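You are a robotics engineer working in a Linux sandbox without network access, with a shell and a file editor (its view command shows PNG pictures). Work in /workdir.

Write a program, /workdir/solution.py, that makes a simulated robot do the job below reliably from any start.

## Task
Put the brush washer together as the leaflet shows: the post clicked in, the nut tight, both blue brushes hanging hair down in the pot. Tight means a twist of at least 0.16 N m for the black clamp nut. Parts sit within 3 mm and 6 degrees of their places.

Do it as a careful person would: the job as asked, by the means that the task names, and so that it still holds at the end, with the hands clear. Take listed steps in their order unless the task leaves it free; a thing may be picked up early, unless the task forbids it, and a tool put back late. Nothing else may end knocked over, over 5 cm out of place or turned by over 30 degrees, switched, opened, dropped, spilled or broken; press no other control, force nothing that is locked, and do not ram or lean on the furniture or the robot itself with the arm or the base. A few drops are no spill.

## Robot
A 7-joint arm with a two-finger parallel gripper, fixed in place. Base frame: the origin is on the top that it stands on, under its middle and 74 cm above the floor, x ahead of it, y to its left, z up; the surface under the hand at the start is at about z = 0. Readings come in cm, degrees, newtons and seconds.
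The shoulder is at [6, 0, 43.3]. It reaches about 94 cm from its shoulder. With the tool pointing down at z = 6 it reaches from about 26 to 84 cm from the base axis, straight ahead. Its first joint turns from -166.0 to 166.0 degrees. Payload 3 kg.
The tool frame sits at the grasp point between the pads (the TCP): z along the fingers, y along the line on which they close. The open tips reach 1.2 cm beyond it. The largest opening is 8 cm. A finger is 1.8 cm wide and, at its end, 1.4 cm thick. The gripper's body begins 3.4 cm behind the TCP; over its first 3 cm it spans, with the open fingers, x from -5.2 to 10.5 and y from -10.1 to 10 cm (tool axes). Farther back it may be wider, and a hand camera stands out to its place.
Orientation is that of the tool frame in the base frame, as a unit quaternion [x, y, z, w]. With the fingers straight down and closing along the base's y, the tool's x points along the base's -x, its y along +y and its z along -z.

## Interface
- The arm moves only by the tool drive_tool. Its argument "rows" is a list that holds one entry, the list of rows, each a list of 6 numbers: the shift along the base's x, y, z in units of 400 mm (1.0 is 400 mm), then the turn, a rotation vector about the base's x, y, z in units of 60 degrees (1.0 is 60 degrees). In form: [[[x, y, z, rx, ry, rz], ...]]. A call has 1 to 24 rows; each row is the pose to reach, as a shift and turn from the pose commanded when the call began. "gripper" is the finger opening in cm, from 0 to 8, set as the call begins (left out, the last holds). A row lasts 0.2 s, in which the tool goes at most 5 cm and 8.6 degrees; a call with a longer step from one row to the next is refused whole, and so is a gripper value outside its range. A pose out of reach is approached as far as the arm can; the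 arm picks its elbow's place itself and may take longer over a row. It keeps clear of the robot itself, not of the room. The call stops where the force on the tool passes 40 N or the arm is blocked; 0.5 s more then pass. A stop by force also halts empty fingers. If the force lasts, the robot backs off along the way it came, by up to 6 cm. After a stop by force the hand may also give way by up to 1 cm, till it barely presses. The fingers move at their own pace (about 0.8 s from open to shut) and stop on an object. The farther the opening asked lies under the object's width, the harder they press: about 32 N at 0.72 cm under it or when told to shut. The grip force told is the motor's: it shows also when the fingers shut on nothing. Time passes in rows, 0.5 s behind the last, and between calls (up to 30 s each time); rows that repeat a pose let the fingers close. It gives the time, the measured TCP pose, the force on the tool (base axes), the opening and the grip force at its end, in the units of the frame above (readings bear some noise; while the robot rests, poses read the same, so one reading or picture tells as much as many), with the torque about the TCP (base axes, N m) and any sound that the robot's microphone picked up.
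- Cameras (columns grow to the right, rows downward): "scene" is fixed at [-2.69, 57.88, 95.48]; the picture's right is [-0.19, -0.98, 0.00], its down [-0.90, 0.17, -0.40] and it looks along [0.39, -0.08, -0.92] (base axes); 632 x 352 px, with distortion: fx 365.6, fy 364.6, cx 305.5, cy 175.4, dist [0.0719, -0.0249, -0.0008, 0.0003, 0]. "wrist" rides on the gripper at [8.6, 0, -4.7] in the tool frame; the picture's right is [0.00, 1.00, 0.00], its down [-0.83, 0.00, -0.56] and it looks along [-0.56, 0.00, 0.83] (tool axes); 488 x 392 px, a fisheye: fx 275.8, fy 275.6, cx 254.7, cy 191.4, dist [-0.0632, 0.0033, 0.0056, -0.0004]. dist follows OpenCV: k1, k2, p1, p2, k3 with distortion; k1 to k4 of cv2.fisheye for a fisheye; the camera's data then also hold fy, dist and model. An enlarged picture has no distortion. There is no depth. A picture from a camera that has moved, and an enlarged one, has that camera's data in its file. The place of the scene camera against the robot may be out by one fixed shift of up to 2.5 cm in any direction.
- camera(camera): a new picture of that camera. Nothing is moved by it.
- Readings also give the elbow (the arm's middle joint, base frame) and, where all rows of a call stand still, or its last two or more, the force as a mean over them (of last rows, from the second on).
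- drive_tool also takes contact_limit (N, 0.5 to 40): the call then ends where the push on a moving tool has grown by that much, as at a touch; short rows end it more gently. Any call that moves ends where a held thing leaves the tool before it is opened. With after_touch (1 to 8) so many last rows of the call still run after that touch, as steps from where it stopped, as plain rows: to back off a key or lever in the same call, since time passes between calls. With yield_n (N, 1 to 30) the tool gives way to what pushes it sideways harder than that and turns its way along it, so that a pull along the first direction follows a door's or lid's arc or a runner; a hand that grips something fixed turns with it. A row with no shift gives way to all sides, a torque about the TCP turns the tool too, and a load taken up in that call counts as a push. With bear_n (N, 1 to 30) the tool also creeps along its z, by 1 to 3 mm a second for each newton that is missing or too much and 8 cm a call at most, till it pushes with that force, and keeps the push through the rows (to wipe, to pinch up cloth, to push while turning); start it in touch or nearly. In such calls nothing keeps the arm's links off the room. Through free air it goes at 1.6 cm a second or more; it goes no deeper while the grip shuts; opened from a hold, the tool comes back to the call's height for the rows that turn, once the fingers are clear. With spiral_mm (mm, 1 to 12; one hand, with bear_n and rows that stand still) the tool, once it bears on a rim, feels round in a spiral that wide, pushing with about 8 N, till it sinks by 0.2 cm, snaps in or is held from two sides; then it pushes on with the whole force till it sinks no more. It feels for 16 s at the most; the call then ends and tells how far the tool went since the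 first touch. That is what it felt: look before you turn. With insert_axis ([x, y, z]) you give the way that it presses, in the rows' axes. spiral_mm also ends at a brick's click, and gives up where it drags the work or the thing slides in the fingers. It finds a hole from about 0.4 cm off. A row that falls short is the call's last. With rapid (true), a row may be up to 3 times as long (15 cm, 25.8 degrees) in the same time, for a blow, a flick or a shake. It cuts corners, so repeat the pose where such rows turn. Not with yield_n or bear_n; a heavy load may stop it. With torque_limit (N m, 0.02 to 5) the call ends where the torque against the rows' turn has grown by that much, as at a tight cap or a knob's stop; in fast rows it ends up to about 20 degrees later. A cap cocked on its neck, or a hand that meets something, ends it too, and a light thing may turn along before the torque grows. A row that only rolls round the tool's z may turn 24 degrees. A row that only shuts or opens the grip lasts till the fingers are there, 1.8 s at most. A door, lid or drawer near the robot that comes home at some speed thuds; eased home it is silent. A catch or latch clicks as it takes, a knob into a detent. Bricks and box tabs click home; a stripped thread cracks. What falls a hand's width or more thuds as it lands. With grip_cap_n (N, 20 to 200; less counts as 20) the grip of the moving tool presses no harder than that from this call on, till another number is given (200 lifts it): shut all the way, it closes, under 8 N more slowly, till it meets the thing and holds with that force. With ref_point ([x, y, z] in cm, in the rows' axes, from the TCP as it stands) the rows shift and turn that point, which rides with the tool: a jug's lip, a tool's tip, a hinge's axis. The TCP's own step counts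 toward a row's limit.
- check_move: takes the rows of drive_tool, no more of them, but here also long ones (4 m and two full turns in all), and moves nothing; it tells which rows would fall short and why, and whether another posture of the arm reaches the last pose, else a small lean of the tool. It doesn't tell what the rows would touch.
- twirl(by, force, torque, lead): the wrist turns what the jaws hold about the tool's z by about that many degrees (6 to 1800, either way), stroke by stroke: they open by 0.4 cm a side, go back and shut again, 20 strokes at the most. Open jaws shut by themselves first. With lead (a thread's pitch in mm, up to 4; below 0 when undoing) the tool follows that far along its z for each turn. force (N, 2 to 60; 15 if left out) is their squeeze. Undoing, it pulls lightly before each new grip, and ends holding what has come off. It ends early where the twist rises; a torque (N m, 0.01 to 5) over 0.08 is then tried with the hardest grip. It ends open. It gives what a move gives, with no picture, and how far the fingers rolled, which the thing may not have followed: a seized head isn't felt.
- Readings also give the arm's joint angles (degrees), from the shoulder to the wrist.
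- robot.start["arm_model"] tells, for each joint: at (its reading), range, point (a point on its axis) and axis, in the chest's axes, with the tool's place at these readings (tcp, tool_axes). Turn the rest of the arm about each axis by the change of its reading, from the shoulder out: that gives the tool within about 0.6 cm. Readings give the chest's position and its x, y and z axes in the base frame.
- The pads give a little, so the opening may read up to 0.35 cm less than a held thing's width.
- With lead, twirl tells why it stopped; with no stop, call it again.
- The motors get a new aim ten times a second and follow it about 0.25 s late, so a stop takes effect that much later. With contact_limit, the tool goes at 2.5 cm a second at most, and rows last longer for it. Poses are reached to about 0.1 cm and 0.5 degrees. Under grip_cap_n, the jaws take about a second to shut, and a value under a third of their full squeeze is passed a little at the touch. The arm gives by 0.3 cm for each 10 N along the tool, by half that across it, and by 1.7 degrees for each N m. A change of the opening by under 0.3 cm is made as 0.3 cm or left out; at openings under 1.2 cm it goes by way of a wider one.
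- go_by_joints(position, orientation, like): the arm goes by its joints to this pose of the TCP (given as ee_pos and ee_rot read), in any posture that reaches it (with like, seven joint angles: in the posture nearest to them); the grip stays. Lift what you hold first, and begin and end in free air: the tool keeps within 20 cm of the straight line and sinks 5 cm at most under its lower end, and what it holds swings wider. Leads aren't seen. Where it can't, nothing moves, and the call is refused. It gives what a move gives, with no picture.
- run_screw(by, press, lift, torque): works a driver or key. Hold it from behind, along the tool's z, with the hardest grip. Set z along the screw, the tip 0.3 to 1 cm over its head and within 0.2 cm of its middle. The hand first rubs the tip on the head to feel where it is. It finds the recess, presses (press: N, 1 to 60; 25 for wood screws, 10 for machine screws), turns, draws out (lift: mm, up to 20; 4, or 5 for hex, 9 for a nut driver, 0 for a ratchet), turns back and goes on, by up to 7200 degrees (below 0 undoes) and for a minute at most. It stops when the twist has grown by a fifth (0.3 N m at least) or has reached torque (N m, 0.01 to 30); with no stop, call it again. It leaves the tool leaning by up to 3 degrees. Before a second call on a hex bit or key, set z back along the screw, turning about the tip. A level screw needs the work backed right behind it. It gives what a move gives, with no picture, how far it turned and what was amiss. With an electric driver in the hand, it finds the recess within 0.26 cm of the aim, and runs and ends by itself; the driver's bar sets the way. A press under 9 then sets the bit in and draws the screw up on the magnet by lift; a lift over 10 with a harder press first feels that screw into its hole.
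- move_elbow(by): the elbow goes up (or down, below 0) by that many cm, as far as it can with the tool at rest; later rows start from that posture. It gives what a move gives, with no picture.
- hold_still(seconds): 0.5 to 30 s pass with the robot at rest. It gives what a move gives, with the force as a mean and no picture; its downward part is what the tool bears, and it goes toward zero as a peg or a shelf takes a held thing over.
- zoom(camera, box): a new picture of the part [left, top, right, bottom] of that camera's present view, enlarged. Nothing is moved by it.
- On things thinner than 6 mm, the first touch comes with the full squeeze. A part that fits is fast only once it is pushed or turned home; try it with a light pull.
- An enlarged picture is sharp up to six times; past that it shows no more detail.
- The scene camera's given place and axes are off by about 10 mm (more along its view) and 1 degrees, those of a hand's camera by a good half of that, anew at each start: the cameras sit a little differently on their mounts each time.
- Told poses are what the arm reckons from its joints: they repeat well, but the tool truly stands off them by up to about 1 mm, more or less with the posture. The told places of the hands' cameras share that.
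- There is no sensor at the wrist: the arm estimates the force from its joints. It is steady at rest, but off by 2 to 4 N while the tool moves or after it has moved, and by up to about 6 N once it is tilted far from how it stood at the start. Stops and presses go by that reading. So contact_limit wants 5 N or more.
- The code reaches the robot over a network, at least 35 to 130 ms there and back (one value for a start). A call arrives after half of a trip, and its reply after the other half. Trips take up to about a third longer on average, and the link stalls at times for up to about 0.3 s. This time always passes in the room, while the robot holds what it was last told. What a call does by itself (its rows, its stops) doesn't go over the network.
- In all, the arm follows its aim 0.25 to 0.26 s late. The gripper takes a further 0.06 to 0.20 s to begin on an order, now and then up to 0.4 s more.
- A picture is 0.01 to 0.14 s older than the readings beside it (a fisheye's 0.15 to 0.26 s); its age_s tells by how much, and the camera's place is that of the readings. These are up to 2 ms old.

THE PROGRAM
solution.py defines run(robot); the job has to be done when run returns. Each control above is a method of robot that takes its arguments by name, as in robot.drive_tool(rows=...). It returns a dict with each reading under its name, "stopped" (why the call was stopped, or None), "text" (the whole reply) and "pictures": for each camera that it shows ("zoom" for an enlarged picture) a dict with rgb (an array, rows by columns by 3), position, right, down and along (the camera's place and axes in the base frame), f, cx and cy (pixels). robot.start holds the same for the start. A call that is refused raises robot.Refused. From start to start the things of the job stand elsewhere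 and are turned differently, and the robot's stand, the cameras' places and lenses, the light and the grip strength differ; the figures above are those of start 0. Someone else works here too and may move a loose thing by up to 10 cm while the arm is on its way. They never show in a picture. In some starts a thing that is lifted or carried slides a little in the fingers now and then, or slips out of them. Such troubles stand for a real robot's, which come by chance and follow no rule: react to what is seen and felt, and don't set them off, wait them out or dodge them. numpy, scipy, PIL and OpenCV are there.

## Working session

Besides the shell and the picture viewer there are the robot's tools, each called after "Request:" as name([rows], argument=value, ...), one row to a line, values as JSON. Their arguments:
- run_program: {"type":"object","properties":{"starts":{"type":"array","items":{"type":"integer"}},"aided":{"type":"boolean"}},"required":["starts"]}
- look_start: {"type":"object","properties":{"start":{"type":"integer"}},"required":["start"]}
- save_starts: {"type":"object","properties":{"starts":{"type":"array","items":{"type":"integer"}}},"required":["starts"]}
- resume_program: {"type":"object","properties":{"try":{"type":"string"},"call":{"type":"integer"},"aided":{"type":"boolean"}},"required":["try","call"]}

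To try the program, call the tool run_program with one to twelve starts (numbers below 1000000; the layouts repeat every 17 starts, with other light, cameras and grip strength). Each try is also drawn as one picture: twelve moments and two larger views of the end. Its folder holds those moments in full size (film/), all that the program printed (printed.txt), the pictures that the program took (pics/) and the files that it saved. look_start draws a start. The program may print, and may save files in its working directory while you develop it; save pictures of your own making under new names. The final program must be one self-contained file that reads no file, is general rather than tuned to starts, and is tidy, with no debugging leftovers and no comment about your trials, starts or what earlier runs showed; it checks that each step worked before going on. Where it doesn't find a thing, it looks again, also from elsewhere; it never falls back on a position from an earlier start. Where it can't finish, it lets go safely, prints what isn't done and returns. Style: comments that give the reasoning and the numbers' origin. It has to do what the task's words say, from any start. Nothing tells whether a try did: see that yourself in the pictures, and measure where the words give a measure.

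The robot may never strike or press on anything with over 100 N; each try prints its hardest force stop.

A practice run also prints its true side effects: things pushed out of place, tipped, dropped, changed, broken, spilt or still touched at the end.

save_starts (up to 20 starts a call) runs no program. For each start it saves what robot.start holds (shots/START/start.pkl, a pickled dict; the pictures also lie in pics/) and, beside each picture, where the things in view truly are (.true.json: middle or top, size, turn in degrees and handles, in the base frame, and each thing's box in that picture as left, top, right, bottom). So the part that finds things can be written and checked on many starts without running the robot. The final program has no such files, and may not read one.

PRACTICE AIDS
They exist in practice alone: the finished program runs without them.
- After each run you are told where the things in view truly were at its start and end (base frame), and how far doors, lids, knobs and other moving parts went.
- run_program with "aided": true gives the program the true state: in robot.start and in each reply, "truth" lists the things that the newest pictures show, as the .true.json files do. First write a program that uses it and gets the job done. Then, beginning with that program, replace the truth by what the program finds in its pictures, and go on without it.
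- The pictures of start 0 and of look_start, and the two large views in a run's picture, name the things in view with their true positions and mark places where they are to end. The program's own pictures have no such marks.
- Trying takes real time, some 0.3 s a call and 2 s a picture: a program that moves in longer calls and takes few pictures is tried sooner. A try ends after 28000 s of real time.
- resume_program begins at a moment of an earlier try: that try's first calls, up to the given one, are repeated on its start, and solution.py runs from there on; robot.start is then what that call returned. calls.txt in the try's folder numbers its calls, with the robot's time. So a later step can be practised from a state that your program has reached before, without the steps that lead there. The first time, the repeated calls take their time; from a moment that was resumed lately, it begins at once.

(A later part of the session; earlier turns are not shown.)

```bash
cd /workdir && ls && wc -l src/*.py && cat mk.sh && cat src/00_head.py src/10_parts.py
```

```text
calls.py
dev_base.py
dev_collect.py
dev_kin.py
dev_log.py
dev_run_drop.py
dev_run_job.py
dev_run_survey.py
dev_util.py
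dev_v.py
ev.py
exp.py
exp_base.py
m1.py
m2.py
m3.py
meas.py
mk.sh
mont.py
moved.py
pics
runs
says.py
score.py
shots
show.py
solution.py
src
src_v1
src_v2
src_v3
start0
sub.py
tmp
vm.py
vv.py
  100 src/00_head.py
  217 src/10_parts.py
  174 src/20_plan.py
  107 src/30_arm.py
  188 src/40_see.py
  147 src/45_find.py
   89 src/50_eye.py
  237 src/60_survey.py
  502 src/70_job.py
 1761 total
cd /workdir; cat src/*.py dev_log.py ${1:-dev_run_job.py} > solution.py; python -m pyflakes solution.py 2>/dev/null | head; python -c "import ast;ast.parse(open('/workdir/solution.py').read())"
"""Puts the brush washer together in the leaflet's order: pot, sieve, post, hanger, nut, brushes.

The hand camera first surveys the table and is calibrated on the foot.  Each part is then measured
just before it is gripped, and again in the fingers above its place, by fitting its known edges to
the pictures.  It is set in under force limits and looked at once more before the next step begins.

Lengths are in cm, forces in N, angles in degrees (joint vectors in radians).  A pose is a 4x4
matrix in the base frame.
"""
import copy
import heapq
import itertools
from collections import Counter
from contextlib import suppress
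from functools import cached_property
from typing import NamedTuple

import cv2
import numpy as np
from scipy import ndimage
from scipy.optimize import least_squares
from scipy.spatial.transform import Rotation


class Setback(Exception):
    """A step did not go as planned; it may be tried again after a fresh look."""


# ---------------------------------------------------------------- poses

UP = np.array([0.0, 0.0, 1.0])
ITSELF = np.eye(4)
ANY_SPIN = tuple(range(0, 360, 30))


def shift(x=0.0, y=0.0, z=0.0):
    pose = np.eye(4)
    pose[:3, 3] = x, y, z
    return pose


def turn(x=0.0, y=0.0, z=0.0):
    """The pose that turns by this rotation vector."""
    pose = np.eye(4)
    pose[:3, :3] = cv2.Rodrigues(np.radians([x, y, z], dtype=float))[0]
    return pose


def inverse(pose):
    return np.linalg.inv(pose)


def carry(pose, points):
    """Points given in the frame of the pose, in the frame that the pose is given in."""
    return np.asarray(points, float) @ pose[:3, :3].T + pose[:3, 3]


def unit(vectors):
    return vectors / np.maximum(np.linalg.norm(vectors, axis=-1, keepdims=True), 1e-12)


def evenly(items, most):
    return items[np.linspace(0, len(items), min(most, len(items)), endpoint=False).astype(int)]


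def heading(pose):
    return np.degrees(np.arctan2(pose[1, 0], pose[0, 0]))


def tilt(pose):
    return np.degrees(np.arccos(np.clip(pose[2, 2], -1, 1)))


def gap(a, b):
    return np.linalg.norm(a[:3, 3] - b[:3, 3])


def raised(pose, height):
    return shift(z=height) @ pose


def backed(tool, distance):
    """The tool pose drawn back along its fingers."""
    return tool @ shift(z=-distance)


def rotation_vectors(matrices):
    """Rotation vectors (radians) of a stack of rotation matrices."""
    m = matrices
    axis = np.stack([m[..., 2, 1] - m[..., 1, 2], m[..., 0, 2] - m[..., 2, 0],
                     m[..., 1, 0] - m[..., 0, 1]], -1)
    angle = np.arctan2(np.linalg.norm(axis, axis=-1), np.trace(m, axis1=-2, axis2=-1) - 1)
    return unit(axis) * angle[..., None]


def fingers_down(yaw=0.0, lean=0.0):
    """Tool turned so that its camera side heads to yaw; a positive lean lifts the camera side."""
    return turn(z=yaw) @ turn(x=180) @ turn(y=lean)


# ---------------------------------------------------------------- shapes

def beyond(a, b):
    """Signed distance from a corner, given the signed distances from its two square faces."""
    return np.hypot(np.maximum(a, 0), np.maximum(b, 0)) + np.minimum(np.maximum(a, b), 0)


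def along_lines(lines, spacing):
    """Points spread along straight lines, and the lines' direction at each."""
    points, ways = [], []
    for a, b in np.array(lines, float):
        count = int(np.clip(np.linalg.norm(b - a) / spacing, 1, 40))
        points.append(a + (b - a) * ((np.arange(count)[:, None] + 1) / (count + 1)))
        ways.append(np.tile(unit(b - a), (count, 1)))
    return np.concatenate(points), np.concatenate(ways)


class Prism:
    """An upright convex solid between two heights.  One of no height is a hole's rim on a face."""

    def __init__(self, outline, bottom, top, colour=None):
        self.corners, self.bottom, self.top, self.colour = np.array(outline, float), bottom, top, colour
        normals = unit((np.roll(self.corners, -1, 0) - self.corners)[:, ::-1] * (1, -1))
        self.normals = np.r_[np.c_[normals, np.zeros(len(normals))], [UP, -UP]]
        self.offsets = np.r_[(normals * self.corners).sum(1), top, -bottom]

    def beside(self, points):
        return (points @ self.normals[:-2].T - self.offsets[:-2]).max(-1)

    def distance(self, points):
        return beyond(self.beside(points), np.maximum(self.bottom - points[..., 2], points[..., 2] - self.top))

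    def edges(self, eye, spacing):
        rims = [np.c_[self.corners, np.full(len(self.corners), z)] for z in sorted({self.bottom, self.top})]
        lines = [line for rim in rims for line in zip(rim, np.roll(rim, -1, 0))]
        return along_lines(lines + (list(zip(*rims)) if len(rims) > 1 else []), spacing)

    def hides(self, points, eye):
        """Whether the line from each point to the eye passes through it, not just along its skin."""
        slope = (eye - points) @ self.normals.T + 1e-9
        crossing = (self.offsets - 0.02 - points @ self.normals.T) / slope
        return np.where(slope < 0, crossing, 0).max(1).clip(0) < np.where(slope > 0, crossing, 1).min(1).clip(max=1)


def box(half_x, half_y, bottom, top, colour=None, x=0.0, y=0.0):
    return Prism([(x + a * half_x, y + b * half_y) for a, b in ((-1, -1), (1, -1), (1, 1), (-1, 1))],
                 bottom, top, colour)


class Rod(Prism):
    """A round upright solid.  One that runs on smoothly to a given radius at its top shows no rims."""

    def __init__(self, radius, bottom, top, colour=None, x=0.0, y=0.0, to=None):
        self.centre, self.radii = np.array([x, y, 0.0]), (radius, to or radius)
        self.smooth = to is not None
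        super().__init__(self.ring(np.arange(16) * np.pi / 8, min(self.radii), 0)[:, :2], bottom, top, colour)

    def ring(self, angles, radius, z):
        return self.centre + np.c_[radius * np.cos(angles), radius * np.sin(angles), np.full(len(angles), z)]

    def beside(self, points):
        return np.hypot(points[..., 0] - self.centre[0], points[..., 1] - self.centre[1]) - max(self.radii)

    def edges(self, eye, spacing):
        found, ends = [np.zeros((2, 0, 3))], list(zip(self.radii, (self.bottom, self.top)))
        for radius, z in () if self.smooth else dict.fromkeys(ends):
            angles = np.linspace(0, 2 * np.pi, int(np.clip(2 * np.pi * radius / spacing, 4, 90)), endpoint=False)
            found.append((self.ring(angles, radius, z), np.c_[-np.sin(angles), np.cos(angles), 0 * angles]))
        x, y, z = eye - self.centre
        if self.top > self.bottom:
            # Its sides show where a line from the eye just touches it, as wide as it is at the eye's height.
            wide = self.radii[0] + (self.radii[1] - self.radii[0]) * (z - self.bottom) / (self.top - self.bottom)
            if abs(wide) < np.hypot(x, y):
                angles = np.arctan2(y, x) + np.arccos(wide / np.hypot(x, y)) * np.array([-1, 1])
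                found.append(along_lines(list(zip(*(self.ring(angles, *end) for end in ends))), spacing))
        return tuple(np.concatenate(each) for each in zip(*found))


def rim(radius, z, colour=None, x=0.0, y=0.0):
    return Rod(radius, z, z, colour, x, y)


class Lines:
    """Straight edges that bound no solid."""
    bottom = top = 0

    def __init__(self, *lines):
        self.lines = lines

    def edges(self, eye, spacing):
        return along_lines(self.lines, spacing)


class Cup(Rod):
    """A rod that is open at its top, so that what is in it shows through its mouth."""

    def hides(self, points, eye):
        mouth = points + (eye - points) * ((self.top - points[:, 2:]) / (eye[2] - points[:, 2:] + 1e-9))
        return super().hides(points, eye) & (np.maximum(self.beside(points), self.beside(mouth)) > 0)


# ---------------------------------------------------------------- the parts
# Sizes were measured in close-up pictures.  The parts' own frames have z up as assembled, and:
#   foot    origin under its middle, x towards the round recess
#   pot, sieve, nut    origin under their middle
#   post    origin at the shoulder that sits on the foot
#   hanger  origin under its square hole, x towards the brush holes
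#   brush   origin at the collar's face that rests on the hanger
#   page    origin at the middle of its lower edge, y up the page

FOOT_TOP, SOCKET_X, RECESS_X, RECESS_FLOOR = 1.8, -5.49, 2.5, 1.0
POT_FLOOR = 0.4
POST_SHOULDER, POST_TOP, POST_BOTTOM, BLOCK_TOP = 10.0, 12.0, -1.4, 2.0
HANGER_TOP, HOLES = 1.0, ((8.0, -2.0), (8.0, 2.0))
NUT_TOP, PITCH = 1.3, 0.1
BRUSH_ON_REST, REST_FLOOR = 1.6, 0.4

SOLIDS = {
    "foot": [box(7.8, 5.2, 0, FOOT_TOP, "green"), rim(4.3, FOOT_TOP, x=RECESS_X),
             box(0.71, 0.71, FOOT_TOP, FOOT_TOP, x=SOCKET_X)],
    "pot": [Cup(4.2, 0.04, 6.04, "grey"), rim(4.09, 6.04), rim(4.09, POT_FLOOR)],
    "sieve": [Rod(3.05, 0.1, 1.0), Rod(3.6, 1.0, 1.35), rim(3.48, 1.4), Rod(0.3, 1.4, 5.37, to=0.3), rim(0.47, 5.37),
              Rod(0.47, 5.37, 5.57, to=0.7), Rod(0.7, 5.57, 7.05, to=0.7), rim(0.64, 7.13, "black")],
    "post": [box(0.6, 0.6, POST_BOTTOM, 0), box(0.8, 0.8, 0, POST_SHOULDER, "grey"),
             box(0.5, 0.5, POST_SHOULDER, 10.7), Rod(0.3, 10.9, POST_TOP)],
    "block": [box(3, 3, 0, BLOCK_TOP, "wood")],
    "hanger": [Prism([(-1.3, -1.3), (6.5, -3.2), (9.4, -3.2), (9.4, 3.2), (6.5, 3.2), (-1.3, 1.3)],
                     0, HANGER_TOP, "red"), box(0.53, 0.53, HANGER_TOP, HANGER_TOP),
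               *(rim(0.48, HANGER_TOP, x=x, y=y) for x, y in HOLES)],
    "nut": [Rod(0.7, 0, 0.45), rim(1.38, 0.45), Rod(1.38, 0.45, NUT_TOP, to=1.33), rim(1.33, NUT_TOP, "black"),
            rim(0.32, NUT_TOP)],
    "brush": [Rod(0.375, -3.8, 0, "blue"), rim(0.685, 0), Rod(0.685, 0, 2.3, "black", to=0.685),
              Rod(0.685, 2.3, 3.0, to=0.42), rim(0.42, 3.0), Rod(0.375, 3.0, 4.9, "blue", to=0.375),
              Rod(0.375, 4.9, 8.37, "blue", to=0.205), rim(0.205, 8.37), Rod(0.315, -6.0, -3.8, to=0.375),
              rim(0.315, -6.0), Rod(0.36, -6.75, -6.0, "brown", to=0.315), Rod(0.03, -8.45, -6.75, "brown", to=0.36)],
    "rest": [box(3.9, 4.3, 0, REST_FLOOR), box(3.9, 0.5, 0, 1.3, y=-3.8), box(3.9, 0.5, 0, 1.3, y=3.8)],
    # The clear edges of a finger's black pad, in the tool's axes from the middle of its face.
    "pad": [Lines([(0.87, 0.2, 0.86), (0.87, 0.93, 0.86)], [(0.87, 0.93, 0.86), (0.87, 0.94, -0.7)],
                  [(0.67, 0.785, -0.7), (-0.74, 0.785, -0.7)], [(-0.74, 0.1, -0.7), (-0.74, 0.73, -0.7)])],
    # The plate that the robot is bolted to, above the table; the arm's base and trunk; the camera's pole.
    "robot": [box(18, 17.6, 6.5, 10.2, x=-3, y=4.3), box(11.5, 9.5, 0, 24, x=1.5), Rod(7.5, 24, 45, x=6),
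              Rod(3.2, 10, 120, x=-16.1, y=17.2)],
    "wall": [box(300, 10, 0, 200, y=10)],
    "skirting": [box(70, 0.1, 0, 0)],
    # Until the parts are found, anything as tall as the post in its block may stand anywhere.
    "unknown": [box(200, 200, 0, BLOCK_TOP + POST_TOP)],
    # The leaflet's page with its largest drawings, and the folded card that bears it.
    "page": [Prism([(6.6, 3.2), (12.2, 2.2), (12.2, 6.4), (6.6, 5.4)], 0, 0, "red"),
             box(5.1, 3.4, 0, 0, x=10.1, y=4.3), box(21, 14.85, 0, 0, y=14.85), box(20.3, 4.4, 0, 0, y=13.7),
             Prism([(-18.9, 21.4), (-12.2, 19.9), (-10.3, 22.3), (-16.8, 24.0)], 0, 0, "green"),
             box(1.2, 0.4, 0, 0, "red", -15.0, 15.6), box(1.3, 0.4, 0, 0, "red", -10.8, 6.0),
             box(0.8, 0.5, 0, 0, "green", 5.9, 1.6), box(0.8, 0.5, 0, 0, "green", 5.9, 7.0)],
    "leaflet": [Prism([(0, 0), (19.3, 0), (13.4, 26.5)], -21, 21)],
}
PAGE_SLOPE = turn(x=63.2)
LEAFLET_OF_PAGE = inverse(PAGE_SLOPE) @ turn(z=90) @ turn(x=90)

# Where the parts belong, in the foot's frame.
SEAT = {"pot": shift(RECESS_X, 0, RECESS_FLOOR),
        "sieve": shift(RECESS_X, 0, RECESS_FLOOR + POT_FLOOR),
        "post": shift(SOCKET_X, 0, FOOT_TOP),
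        "hanger": shift(SOCKET_X, 0, FOOT_TOP + POST_SHOULDER),
        "nut": shift(SOCKET_X, 0, FOOT_TOP + POST_SHOULDER + HANGER_TOP)}


ROUND = ("pot", "sieve", "nut")
LOW = ("foot", "block")                  # a fallen part may come to lie on these
ON_REST = shift(z=BRUSH_ON_REST) @ turn(x=90)
# The tilts at which each part can lie on the table, the handiest first.
TILTS = {"pot": (0, 90), "sieve": (0, 117), "post": (90, 0), "hanger": (0,), "nut": (0, 90, 180), "brush": (90,)}


def kind(name):
    """'brush 1' and 'brush 2' are both of the kind 'brush'."""
    return name.split()[0]


def bodies(name):
    """The solids of a thing, without the rims drawn on them."""
    return [solid for solid in SOLIDS[kind(name)] if solid.top > solid.bottom]


def rests(name):
    """The poses in which a part can lie on a table at height zero."""
    points = np.concatenate([Prism.edges(solid, UP, 0.1)[0] for solid in bodies(name)])
    return [raised(turn(x=angle), -carry(turn(x=angle), points)[:, 2].min(initial=0)) for angle in TILTS[kind(name)]]


def load_of(held):
    """Balls (x, y, z, radius) along the edges of a held part, to keep it clear of things."""
    points = [carry(hold, Prism.edges(solid, UP, 1.0)[0]) for name, hold in held.items() for solid in bodies(name)]
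    points = evenly(np.concatenate([np.zeros((0, 3)), *points]), 70)
    return np.c_[points, np.full(len(points), 0.1)]


class World(dict):
    """The last seen pose of each thing, by name."""

    def __init__(self):
        super().__init__(robot=ITSELF)
        self.table = 0.0

    def but(self, *names):
        """The things that may hide the named ones."""
        return {name: pose for name, pose in self.items() if name not in (*names, "unknown", "wall", "rest")}

    def distance(self, points, skip=()):
        """How far each point is from the nearest thing; negative inside one."""
        nearest = np.full(points.shape[:-1], 99.0) if "table" in skip else points[..., 2] - self.table
        for name, pose in self.items():
            if name not in skip:
                local = carry(inverse(pose), points)
                for solid in bodies(name):
                    nearest = np.minimum(nearest, solid.distance(local))
        return nearest
```

```bash
cd /workdir && cat src/20_plan.py src/30_arm.py
```

```text
# ---------------------------------------------------------------- the arm's shape, postures and paths

FINGER_REACH, FINGER_HALF = 1.2, 0.9     # the tips beyond the TCP, and half a finger's width

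# The hand as balls in the tool frame: body, the block on its back, camera and stalk, flange, wrist.
HAND_BALLS = np.array(
    [(x, y, -4.4, 1.0) for x in (-2, 0, 2) for y in np.linspace(-9.1, 9.1, 11)]
    + [(0, y, z, 3.1) for y in (-7.2, -3.6, 0, 3.6, 7.2) for z in (-6.8, -11.0)]
    + [(-4.2, y, z, 1.0) for y in (-1.2, 1.2) for z in (-4.6, -7.2)]
    + [(9.0, 0, -5.3, 2.1), (6.3, 0, -6.8, 1.2), (4.0, 0, -7.8, 1.2)]
    + [(0, 0, -13.7, 5.0), (0, 0, -19.5, 5.5), (0, 0, -23.5, 5.5)])
HAND_MARGIN, ARM_MARGIN = 0.5, 1.5       # least room; the elbow's place is less certain than the hand's


def finger_balls(opening):
    half = opening / 2
    one = [(x, half + y, z, 0.45) for x in (-0.5, 0.5) for y in (0.45, 0.95) for z in (0.75, -0.3)]
    one = np.array(one + [(0, half + 1.4, -1.5, 0.9), (0, half + 1.9, -2.8, 0.9)])
    return np.r_[one, one * (1, -1, 1, 1)]


class Planner:
    """Kinematics from the arm's model, and the choice of postures and paths that keep clear."""

    def __init__(self, start, world):
        model, axes = start["arm_model"], np.array(start["chest axes"])
        self.world = world
        self.zero = np.radians(model["at"])
        self.low, self.high = np.radians(model["range"]).T
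        self.points = np.array(model["point"]) @ axes + start["chest position"]
        self.axes = unit(np.array(model["axis"]) @ axes)
        self.cross = np.cross(np.eye(3), self.axes[:, None])
        self.tool = shift(*(np.array(model["tcp"]) @ axes + start["chest position"]))
        self.tool[:3, :3] = Rotation.from_matrix((np.array(model["tool_axes"]) @ axes).T).as_matrix()
        self.shoulder = self.points[1]
        self.random = np.random.default_rng(0)

    def forward(self, joints):
        """Tool poses, and each joint's point and axis, for a stack of postures."""
        count = len(joints)
        pose = np.tile(np.eye(4), (count, 1, 1))
        points, axes = np.zeros((2, count, 7, 3))
        for j, (point, axis, cross) in enumerate(zip(self.points, self.axes, self.cross)):
            points[:, j] = pose[:, :3, :3] @ point + pose[:, :3, 3]
            axes[:, j] = pose[:, :3, :3] @ axis
            angle = (joints[:, j] - self.zero[j])[:, None, None]
            pose[:, :3, :3] = pose[:, :3, :3] @ (np.eye(3) + np.sin(angle) * cross
                                                 + (1 - np.cos(angle)) * (cross @ cross))
            pose[:, :3, 3] = points[:, j] - pose[:, :3, :3] @ point
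        return pose @ self.tool, points, axes

    def solve(self, poses, joints, rounds=45, relax=1.0):
        """Damped least-squares postures for the poses, and whether each is reached.

        With relax, the spare freedom draws the joints off their ends and the elbow upright."""
        arm = 30.0                       # cm that count as much as one radian
        middle, half = (self.low + self.high) / 2, (self.high - self.low) / 2
        for count in range(rounds + 1):
            now, points, axes = self.forward(joints)
            error = np.c_[(poses[:, :3, 3] - now[:, :3, 3]) / arm,
                          rotation_vectors(poses[:, :3, :3] @ now[:, :3, :3].swapaxes(1, 2))]
            if count == rounds:
                return joints, np.linalg.norm(error, axis=1) * arm < 0.1
            columns = np.concatenate([np.cross(axes, now[:, None, :3, 3] - points) / arm, axes], 2)
            jacobian = columns.swapaxes(1, 2)
            drift = -0.3 * ((joints - middle) / half) ** 9
            drift[:, 2] -= 0.05 * joints[:, 2]
            drift *= relax * (count < rounds - 8)
            wanted = error[..., None] - jacobian @ drift[..., None]
            step = drift + (columns @ np.linalg.solve(jacobian @ columns + 1e-3 * np.eye(6), wanted))[..., 0]
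            step /= np.maximum(np.abs(step).max(1, keepdims=True) / 0.4, 1)
            joints = np.clip(joints + step, self.low + 0.04, self.high - 0.04)

    def room(self, poses, balls, skip=()):
        """The least distance between the things and balls that ride on each of the poses."""
        centres = balls[:, :3] @ poses[:, :3, :3].swapaxes(1, 2) + poses[:, None, :3, 3]
        return (self.world.distance(centres, skip) - balls[:, 3]).min(1)

    def arm_room(self, points, axes):
        """The same for elbow, forearm and wrist, whose strut lies to one side of the sixth joint."""
        elbow, wrist, along, side = points[:, 3], points[:, 4], axes[:, 4], axes[:, 5]
        centres = np.stack([elbow, wrist - 30 * along, wrist - 22 * along, wrist - 14 * along + 7 * side,
                            wrist - 7 * along + 8 * side, wrist + 7 * side, wrist], 1)
        return (self.world.distance(centres) - (8, 6.5, 6, 4.5, 4.5, 5.5, 6)).min(1)

    def strain(self, joints):
        """A cost for postures near a joint's end, near the stretched arm or with the elbow swung out."""
        spare = np.degrees(np.minimum(joints - self.low, self.high - joints))
        stretch = np.maximum(60 - np.degrees(joints[:, 3]), 0)       # the arm is straight at 27
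        return ((np.maximum(15 - spare, 0) / 7) ** 2).sum(1) + (stretch / 11) ** 2 \
            + 0.4 * np.abs(joints[:, 2]) + 0.2 * np.abs(joints[:, 4])

    def rate(self, moves, joints, opening, skip=(), load=np.zeros((0, 4))):
        """Costs (inf where it can't be done) and first postures of moves, each a run of tool poses.

        The fingers, and a load, may touch the things named in skip."""
        moves = np.array(moves)
        count, steps = moves.shape[:2]
        flat = moves.reshape(-1, 4, 4)
        room = self.room(flat, HAND_BALLS) - HAND_MARGIN
        fingers = self.room(flat, np.r_[finger_balls(opening), load], (*skip, "table"))
        room = np.minimum(room, np.where(fingers > 0, 1.5 + fingers, -1)).reshape(count, steps).min(1)
        costs, postures = np.full(count, np.inf), np.zeros((count, 7))
        free = np.flatnonzero(room > 0)
        if not len(free):
            return costs, postures

        # Seeds: the wrist straight or rolled to either side, the last joint at either side of its middle.
        seeds = np.array([(0, 0.3, 0, 2.1, roll, 0.6 + 0.3 * abs(roll), last)
                          for roll in (0, 1.3, -1.3) for last in (-2.4, -0.8, 0.8)])
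        index = np.repeat(free, len(seeds))
        trial = np.tile(seeds, (len(free), 1))
        wrist = moves[index, -1, :3, 3] - 20 * moves[index, -1, :3, 2] - self.shoulder
        trial[:, 0] = np.arctan2(wrist[:, 1], wrist[:, 0])
        trial, reached = self.solve(moves[index, steps // 2], trial)
        index, trial = index[reached], trial[reached]
        if not len(index):
            return costs, postures
        first, reached = self.solve(moves[index, 0], trial, 15, 0)
        trial, strain, least = first, 0, room[index]
        for step in range(steps):
            trial, there = self.solve(moves[index, step], trial, 10, 0)
            reached &= there
            strain = np.maximum(strain, self.strain(trial))
            least = np.minimum(least, self.arm_room(*self.forward(trial)[1:]) - ARM_MARGIN)
        cost = strain + 0.5 * np.maximum(3 - least, 0) ** 2 + 0.15 * np.abs(first - joints).sum(1)
        for i in np.flatnonzero(reached & (least > 0)):
            if cost[i] < costs[index[i]]:
                costs[index[i]], postures[index[i]] = cost[i], first[i]
        return costs, postures

    def path(self, start, goal, balls):
        """Postures from start to goal between which the joints can run evenly without touching."""
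        def room(joints):
            poses, points, axes = self.forward(joints)
            return np.minimum(self.room(poses, balls), self.arm_room(points, axes) - 1), poses

        ends = np.array([start, goal])
        end_room, end_poses = room(ends)

        def clear(a, b, margin):
            # The margin wanted on the way narrows to what there is at the two ends.
            joints = np.linspace(a, b, int(np.abs(a - b).max() / 0.03) + 3)
            found, poses = room(joints)
            away = np.linalg.norm(poses[:, None, :3, 3] - end_poses[:, :3, 3], axis=2)
            return (found >= np.minimum(margin, (end_room - 0.2 * np.abs(end_room) - 0.1 + 0.15 * away).min(1))).all()

        # Stations on the way: both ends lifted, and postures with the hand high and drawn in.
        lifts = np.array([raised(pose, height) for pose in end_poses for height in (6, 13, 22)])
        lifted, reached = self.solve(lifts, np.repeat(ends, 3, 0), 20, 0)
        mix = self.random.random((45, 1))
        loose = start * mix + goal * (1 - mix) + self.random.normal(0, 0.25, (45, 7))
        loose[:, 1] -= self.random.uniform(0.1, 0.8, 45)
        own = np.repeat(ends, 4, 0)
        own[:, 1] -= np.tile((0.1, 0.2, 0.35, 0.55), 2)
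        stations = np.clip(np.r_[lifted[reached], own, loose], self.low + 0.1, self.high - 0.1)
        nodes = np.r_[ends, stations[room(stations)[0] > 3]]
        lengths = np.linalg.norm((nodes[:, None] - nodes) * (1.5, 1.5, 1, 1, 0.6, 0.6, 0.3), axis=2)
        for margin in (4.0, 2.0):
            queue, done = [(0.0, 0.0, [0])], set()
            while queue:
                _, length, route = heapq.heappop(queue)
                here = route[-1]
                if here in done or (len(route) > 1 and not clear(nodes[route[-2]], nodes[here], margin)):
                    continue
                if here == 1:
                    return nodes[route]
                done.add(here)
                for other in set(range(len(nodes))) - done:
                    further = length + lengths[here, other] + 0.1
                    heapq.heappush(queue, (further + lengths[other, 1], further, route + [other]))
        raise Setback("no clear way for the arm")


# ---------------------------------------------------------------- moving

class Arm:
    """Moves the robot and keeps track of its last readings and of the pose last commanded."""

    def __init__(self, robot, planner):
        self.robot, self.planner = robot, planner
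        self.opening = 8.0
        self.held = {}                   # the held part's pose in the tool frame, by its name
        self.heard = ""
        self.note(robot.start)
        self.aim = self.pose

    def note(self, reply):
        self.reply = reply
        self.pose = shift(*reply["ee_pos"])
        self.pose[:3, :3] = Rotation.from_quat(reply["ee_rot"]).as_matrix()
        self.joints = np.radians(reply["joint angles"])
        self.width = reply["width"]
        self.force = np.array(reply.get("mean force", reply["wrist_force"]))
        self.heard += " " + str(reply.get("heard", ""))
        # The thinnest grip, on the pot's wall, still reads 0.3 cm.
        if self.held and (self.width < 0.15 or "left the tool" in str(reply["stopped"])):
            self.aim = self.pose
            raise Setback(f"the {self.held.popitem()[0]} slipped out of the fingers")
        return reply

    def holding(self, tool):
        """Where the held part is, by its name, if the tool is at that pose."""
        return {name: tool @ hold for name, hold in self.held.items()}

    @property
    def carried(self):
        return self.holding(self.pose)

    @property
    def load(self):
        return load_of(self.held)

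    def rows_to(self, goal, fractions):
        move = (goal[:3, 3] - self.aim[:3, 3]) / 40
        spin = np.degrees(rotation_vectors(goal[:3, :3] @ self.aim[:3, :3].T)) / 60
        return [[(np.r_[move, spin] * fraction).tolist() for fraction in fractions]]

    def line(self, goal, step=3.0, rest=0, **options):
        """Goes straight to the pose, step cm a row, and rests there; False if it was stopped."""
        while True:
            angle = np.degrees(np.linalg.norm(rotation_vectors(goal[:3, :3] @ self.aim[:3, :3].T)))
            count = max(int(np.ceil(max(gap(goal, self.aim) / step, angle / 6))), 1)
            now = min(count, 24 - rest)
            fractions = [(i + 1) / count for i in range(now)] + [1.0] * (rest if now == count else 0)
            rows = self.rows_to(goal, fractions)
            if self.note(self.robot.drive_tool(rows=rows, **options))["stopped"]:
                self.aim = self.pose
                return False
            if now == count:
                self.aim = goal
                return True
            last = np.array(rows[0][-1])
            position = self.aim[:3, 3] + 40 * last[:3]
            self.aim = turn(*(60 * last[3:])) @ self.aim
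            self.aim[:3, 3] = position

    def wobble(self, goal, radius):
        """Goes to the pose in three level circles round the straight way, as one feels for a tight fit."""
        steps = np.arange(1, 25)
        rows = np.array(self.rows_to(goal, steps / 24))
        rows[0, :-1, :2] += radius / 40 * np.c_[np.cos(steps * np.pi / 4), np.sin(steps * np.pi / 4)][:-1]
        stopped = self.note(self.robot.drive_tool(rows=rows.tolist(), contact_limit=15))["stopped"]
        self.aim = self.pose if stopped else goal

    def grip(self, opening):
        self.opening = opening
        self.note(self.robot.drive_tool(rows=[[[0.0] * 6]], gripper=opening))

    def travel(self, goal, posture):
        """Goes to the pose, in that posture, by a path that keeps clear of everything known."""
        route = self.planner.path(self.joints, posture, np.r_[HAND_BALLS, finger_balls(self.width), self.load])
        # Short legs keep the robot's own joint motion near the one that was checked.
        legs = np.concatenate([np.linspace(a, b, int(np.abs((b - a) * (1, 1, 1, 1, 1, 1, 0.5)).max() / 0.8) + 2)[1:]
                               for a, b in zip(route, route[1:])])
        poses = self.planner.forward(legs)[0]
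        poses[-1] = goal
        for pose, joints in zip(poses, legs):
            try:
                reply = self.robot.go_by_joints(
                    position=pose[:3, 3].tolist(), like=np.degrees(joints).tolist(),
                    orientation=Rotation.from_matrix(pose[:3, :3]).as_quat().tolist())
            except self.robot.Refused as refusal:
                raise Setback(f"the arm refused its way ({refusal})")
            self.note(reply)
            self.aim = self.pose if reply["stopped"] else pose
            if reply["stopped"] or gap(self.pose, pose) > 1:
                raise Setback(f"the arm was stopped on its way ({reply['stopped']})")

    def go(self, stations, drawbacks=0.0):
        """Travels to the best of the poses; tells which, or None if none can be reached."""
        if not len(stations):
            return None
        costs, postures = self.planner.rate([[pose] for pose in stations], self.joints, self.width, load=self.load)
        best = (costs + drawbacks).argmin()
        if np.isinf(costs[best]):
            return None
        self.travel(stations[best], postures[best])
        return best
```

```bash
cd /workdir && cat src/60_survey.py
```

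```text
# ---------------------------------------------------------------- the survey

# The least likeness at which a thing counts as found from high up; the plainest things come first.
LIKENESS = {"hanger": 0.35, "block": 0.33, "brush 1": 0.15, "brush 2": 0.15, "pot": 0.35, "nut": 0.3, "sieve": 0.2}
# A thing shows about 0.7 of its edges where it is, 0.4 a few mm off, and 0.1 where it is absent.
SURE, LIKELY, DOUBTFUL = 0.7, 0.55, 0.33
# How far a pose is expected to be off: of a thing that rests on something level, and of any other.
LEVEL, ASKEW = (0.2, 0.2, 0.04, 0.1, 0.1, 2), (0.2, 0.2, 0.2, 3, 3, 3)
IN_SIGHT = 20.0                          # so many cm of the washer's edges tell its place to about 1 mm


class Survey:
    """Finds the things on the table, and keeps the world up to date."""

    def __init__(self, arm, eye, world):
        self.arm, self.eye, self.world = arm, eye, world
        self.shoulder = arm.planner.shoulder
        self.mounted = {"foot": ITSELF}  # the assembled parts' poses in the foot's frame
        self.ground = []                 # points that are known to lie on the table

    # ---- from high up

    def azimuth(self, pose):
        x, y, _ = pose[:3, 3] - self.shoulder
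        return np.degrees(np.arctan2(y, x))

    def high_up(self, azimuth):
        """The hand's pose near the robot from which its camera overlooks the table in that direction."""
        return shift(*self.shoulder[:2], 50) @ turn(z=azimuth) @ shift(34) @ fingers_down(180, 15)

    def overlook(self, azimuth, *offsets):
        """Views from high up, in those of the directions that the arm can turn to."""
        return [self.eye.look() for offset in offsets if self.arm.go([self.high_up(azimuth + offset)]) is not None]

    def begin(self):
        """Finds the foot, the leaflet and the wall, calibrates the camera, and then finds the parts."""
        arm, world = self.arm, self.world
        world["unknown"] = ITSELF
        if not arm.line(raised(arm.aim, max(45 - arm.aim[2, 3], 0))):
            raise Setback("the hand was stopped on its way up")
        views, ahead = [], self.azimuth(arm.pose)
        for offset in (0, 45, -45, 90, -90, 135, -135):
            views += self.overlook(ahead, offset)
            foot = self.find_foot(views, (0, 0), 100)
            if foot is not None:
                break
        else:
            raise Setback("the foot was not found")
        ahead = self.azimuth(foot)
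        views += self.overlook(ahead, 30, -30, 0)
        foot = self.find_foot(views, (0, 0), 100)
        if foot is None:
            raise Setback("the foot was not found again")
        self.set_foot(foot)
        for offset in (60, -60, 90, -90):
            if self.find_leaflet(views):
                break
            views += self.overlook(ahead, offset)

        top = carry(foot, FOOT_TOP * UP)
        for yaw, lean, distance in ((180, 0, 23), (270, -15, 24), (90, 0, 27), (0, 15, 25), (180, -20, 26)):
            stations = [self.eye.facing(top, ahead + yaw + more, lean, distance + back, max(15, lean + 10))
                        for more in (0, -20, 20, -40) for back in (0, 5)]
            if arm.go(stations) is not None:
                views.append(self.eye.look())
        mount, foot, share = calibrate(views, foot, world)
        say("calibrate", round(share, 2))
        if share < SURE:
            raise Setback("the camera could not be calibrated on the foot")
        self.eye.mount[:], world.table = mount, foot[2, 3]
        self.set_foot(foot)
        self.find_leaflet(views)
        self.find_parts(views)
        self.ground = [np.r_[pose[:2, 3], world.table] for pose in world.but("robot", "leaflet").values()]

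    def find_foot(self, views, middle, reach):
        screens = {name: self.world[name] for name in ("robot", "leaflet") if name in self.world}
        foot, score = search(self.mounted, ITSELF, views, self.world, screens | self.arm.carried, middle, reach, 1.0)
        return foot if score > 0.3 else None

    def find_leaflet(self, views):
        page, score = search({"page": ITSELF}, PAGE_SLOPE, views, self.world, {}, (0, 0), 130, 1.0)
        if score < 0.2:
            return False
        self.world["leaflet"] = page @ LEAFLET_OF_PAGE
        # The wall stands a hand's width behind the leaflet and meets the table in a dark line.
        stand = page @ inverse(PAGE_SLOPE)
        masks = [view.open_to(self.world.but()) for view in views]
        wall, score = polish(Looks({"skirting": ITSELF}, 60 * UP), [stand @ shift(y=31)], views, masks, 1.5,
                             np.array([0, 6, 0, 0, 0, 8]), stand[:3, :3])
        self.world["wall"] = wall if score > 0.25 else stand @ shift(y=24)
        return True

    def find_parts(self, views):
        """Finds the parts that still lie as they were laid out; for missing ones it looks from further sides."""
        world = self.world
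        loose = [name for name in LIKENESS if name not in self.mounted]
        in_block = "post" not in self.mounted
        for offsets in ((15, -15), (50, -50), ()):
            for name in loose + ["post"] * in_block:
                world.pop(name, None)
            # Each thing found hides its pixels from the searches that follow.
            for name in loose:
                resting = ON_REST if kind(name) == "brush" else ITSELF
                pose, score = search({name: ITSELF}, resting, views, world, world.but(), world["foot"][:2, 3], 60)
                if score > LIKENESS[name]:
                    world[name] = pose
                    if name == "block" and in_block:
                        world["post"] = raised(pose, BLOCK_TOP)
            if all(name in world for name in loose):
                break
            views = views + self.overlook(self.azimuth(world["foot"]), *offsets)
        if "rest" not in world and "brush 1" in world and "brush 2" in world:
            middle = (world["brush 1"] + world["brush 2"])[:3] @ (0, 0, 0.3, 0.5)
            world["rest"] = shift(*middle[:2], world.table) @ turn(z=heading(world["brush 1"]))
        world.pop("unknown", None)

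    # ---- the washer, which is light and shifts when it is touched

    def washer_at(self, foot):
        return {name: foot @ at for name, at in self.mounted.items()}

    def set_foot(self, foot):
        self.world.update(self.washer_at(foot))

    def on_washer(self, pose):
        return bool(SOLIDS["foot"][0].beside(carry(inverse(self.world["foot"]), pose[:3, 3])) < 0)

    def landmarks(self):
        """What the washer is measured by: the foot, and the hanger once that is clamped to it."""
        return {name: self.mounted[name] for name in ("foot", "hanger")[:1 + ("nut" in self.mounted)]}

    def washer_in_sight(self, tool):
        return self.eye.would_see(tool, {name: self.world[name] for name in self.landmarks()}, self.world.but())

    def track(self, views):
        """Measures the washer anew; False if the pictures don't show it."""
        world, parts = self.world, self.landmarks()

        def measured(foot):
            things = world.but() | self.washer_at(foot) | self.arm.carried
            # Its edges lie a little differently in each light, which a small freedom in height takes up.
            return measure(views, parts, foot, (0.15, 0.15, 0.05, 1e-3, 1e-3, 0.7),
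                           {name: pose for name, pose in things.items() if name not in parts},
                           reach=0.5, rivals=nudges(x=(-0.3, 0, 0.3), about_z=(-3, 0, 3)))

        foot, share = measured(world["foot"])
        if share < LIKELY and (elsewhere := self.find_foot(views, world["foot"][:2, 3], 20)) is not None:
            foot, share = likelier((foot, share), measured(elsewhere))
        say("foot", round(share, 2), ps(inverse(world["foot"]) @ foot))
        # A small shift is believed only if it is well borne out.
        if share > (LIKELY if gap(foot, world["foot"]) < 1 else (LIKELY + DOUBTFUL) / 2):
            self.set_foot(shift(*foot[:2, 3], world.table) @ turn(z=heading(foot)))
        return share > DOUBTFUL

    # ---- single parts, from near by

    def follow(self, parts, expected, views):
        """Measures things where they are expected or, if they don't show well there, where they were moved to."""
        others = self.world.but(*parts)

        def measured(pose):
            return measure(views, parts, pose, LEVEL, others, rivals=NEARER_OR_FARTHER)

        kept = measured(expected)
        if kept[1] > SURE:
            return kept
        resting = shift(*-expected[:2, 3], -self.world.table) @ expected
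        found, _ = search(parts, resting, views, self.world, others, expected[:2, 3], 14)
        return kept if found is None else likelier(kept, measured(found))

    def walk_round(self, name):
        """Pictures of a part from three sides, if possible slanting by 35 degrees, which tells heights well."""
        pose, yaws, views = self.world[name], ANY_SPIN, []
        middle = carry(pose, load_of({name: ITSELF})[:, :3]).mean(0)
        for _ in range(3):
            ways = list(itertools.product(yaws, (-20, 0), (24, 30)))
            choice = self.arm.go([self.eye.facing(middle, *way) for way in ways],
                                 [0.2 * lean + 0.1 * distance for _, lean, distance in ways])
            if choice is None:
                break
            views += self.eye.closer(self.eye.look(), {name: ITSELF}, pose, self.world.but(name))
            yaws = [yaw for yaw in yaws if np.cos(np.radians(yaw - ways[choice][0])) < 0.1]
        return views

    def lying_about(self, name, views, *areas):
        """The part's likeliest poses, lying any way on the table or the foot within the areas (middle, reach)."""
        found = [search({name: ITSELF}, raised(resting, height), views, self.world, self.world.but(name, *LOW), *area)
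                 for resting in rests(name) for height in (0, FOOT_TOP) for area in areas]
        return [pose for pose, score in sorted(found, key=lambda each: -each[1]) if score > 0.05]

    def examine(self, name, guess):
        """Measures a part from all round the place where it is thought to be; gives the share of it that shows."""
        world, parts = self.world, {name: ITSELF}
        world[name], before = guess, world["foot"]
        views = self.walk_round(name)
        if not views:
            return 0.0
        if self.on_washer(guess) and self.track(views):
            guess = world["foot"] @ inverse(before) @ guess
        others = world.but(name)
        best = likelier(measure(views, parts, guess, LEVEL, others, rivals=nudges(x=(-0.4, 0, 0.4), y=(-0.4, 0, 0.4))),
                        measure(views, parts, guess, ASKEW, others, rivals=nudges(z=(0.35, 0.7))))
        say("try", name, round(best[1], 2), ps(inverse(guess) @ best[0]))
        if best[1] < LIKELY:
            for pose in [guess] + self.lying_about(name, views, (guess[:2, 3], 10))[:3]:
                leaning = tumble(parts, pose, views, world.but(name, *LOW))
                best = likelier(best, likelier(measure(views, parts, pose, LEVEL, others),
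                                               measure(views, parts, leaning, ASKEW, others)))
                say("try", name, round(best[1], 2), ps(inverse(guess) @ best[0]))
        say("examine", name, round(best[1], 2), ps(inverse(guess) @ best[0]))
        world[name] = best[0]
        return best[1]

    def locate(self, name, last, seat):
        """Looks the table over anew, and then closely at each place where the part may have ended up."""
        world = self.world
        near_seat = self.on_washer(last)
        # Each time from slightly other sides, since the fingers hide a piece of each picture.
        aside = self.arm.planner.random.uniform(-12, 12)
        views = self.overlook(self.azimuth(last) + aside, 15, -15)
        views += self.overlook(self.azimuth(world["foot"]) + aside, 30, 0, -30)
        if not views or not self.track(views):
            raise Setback("the washer was not found again")
        self.find_parts(views)
        guesses = [world["foot"] @ seat] * near_seat + ([world[name]] if name in world else [])
        guesses += self.lying_about(name, views, (last[:2, 3], 25), (world["foot"][:2, 3], 60))
        best = None, (LIKELY + DOUBTFUL) / 2
        for i, guess in enumerate(guesses):
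            if best[1] < LIKELY and all(gap(guess, earlier) > 3 for earlier in guesses[:i]):
                share = self.examine(name, guess)
                best = max(best, (world[name], share), key=lambda each: each[1])
        world.pop(name, None)
        if best[0] is None:
            raise Setback(f"the {name} was not found")
        world[name] = best[0]
```

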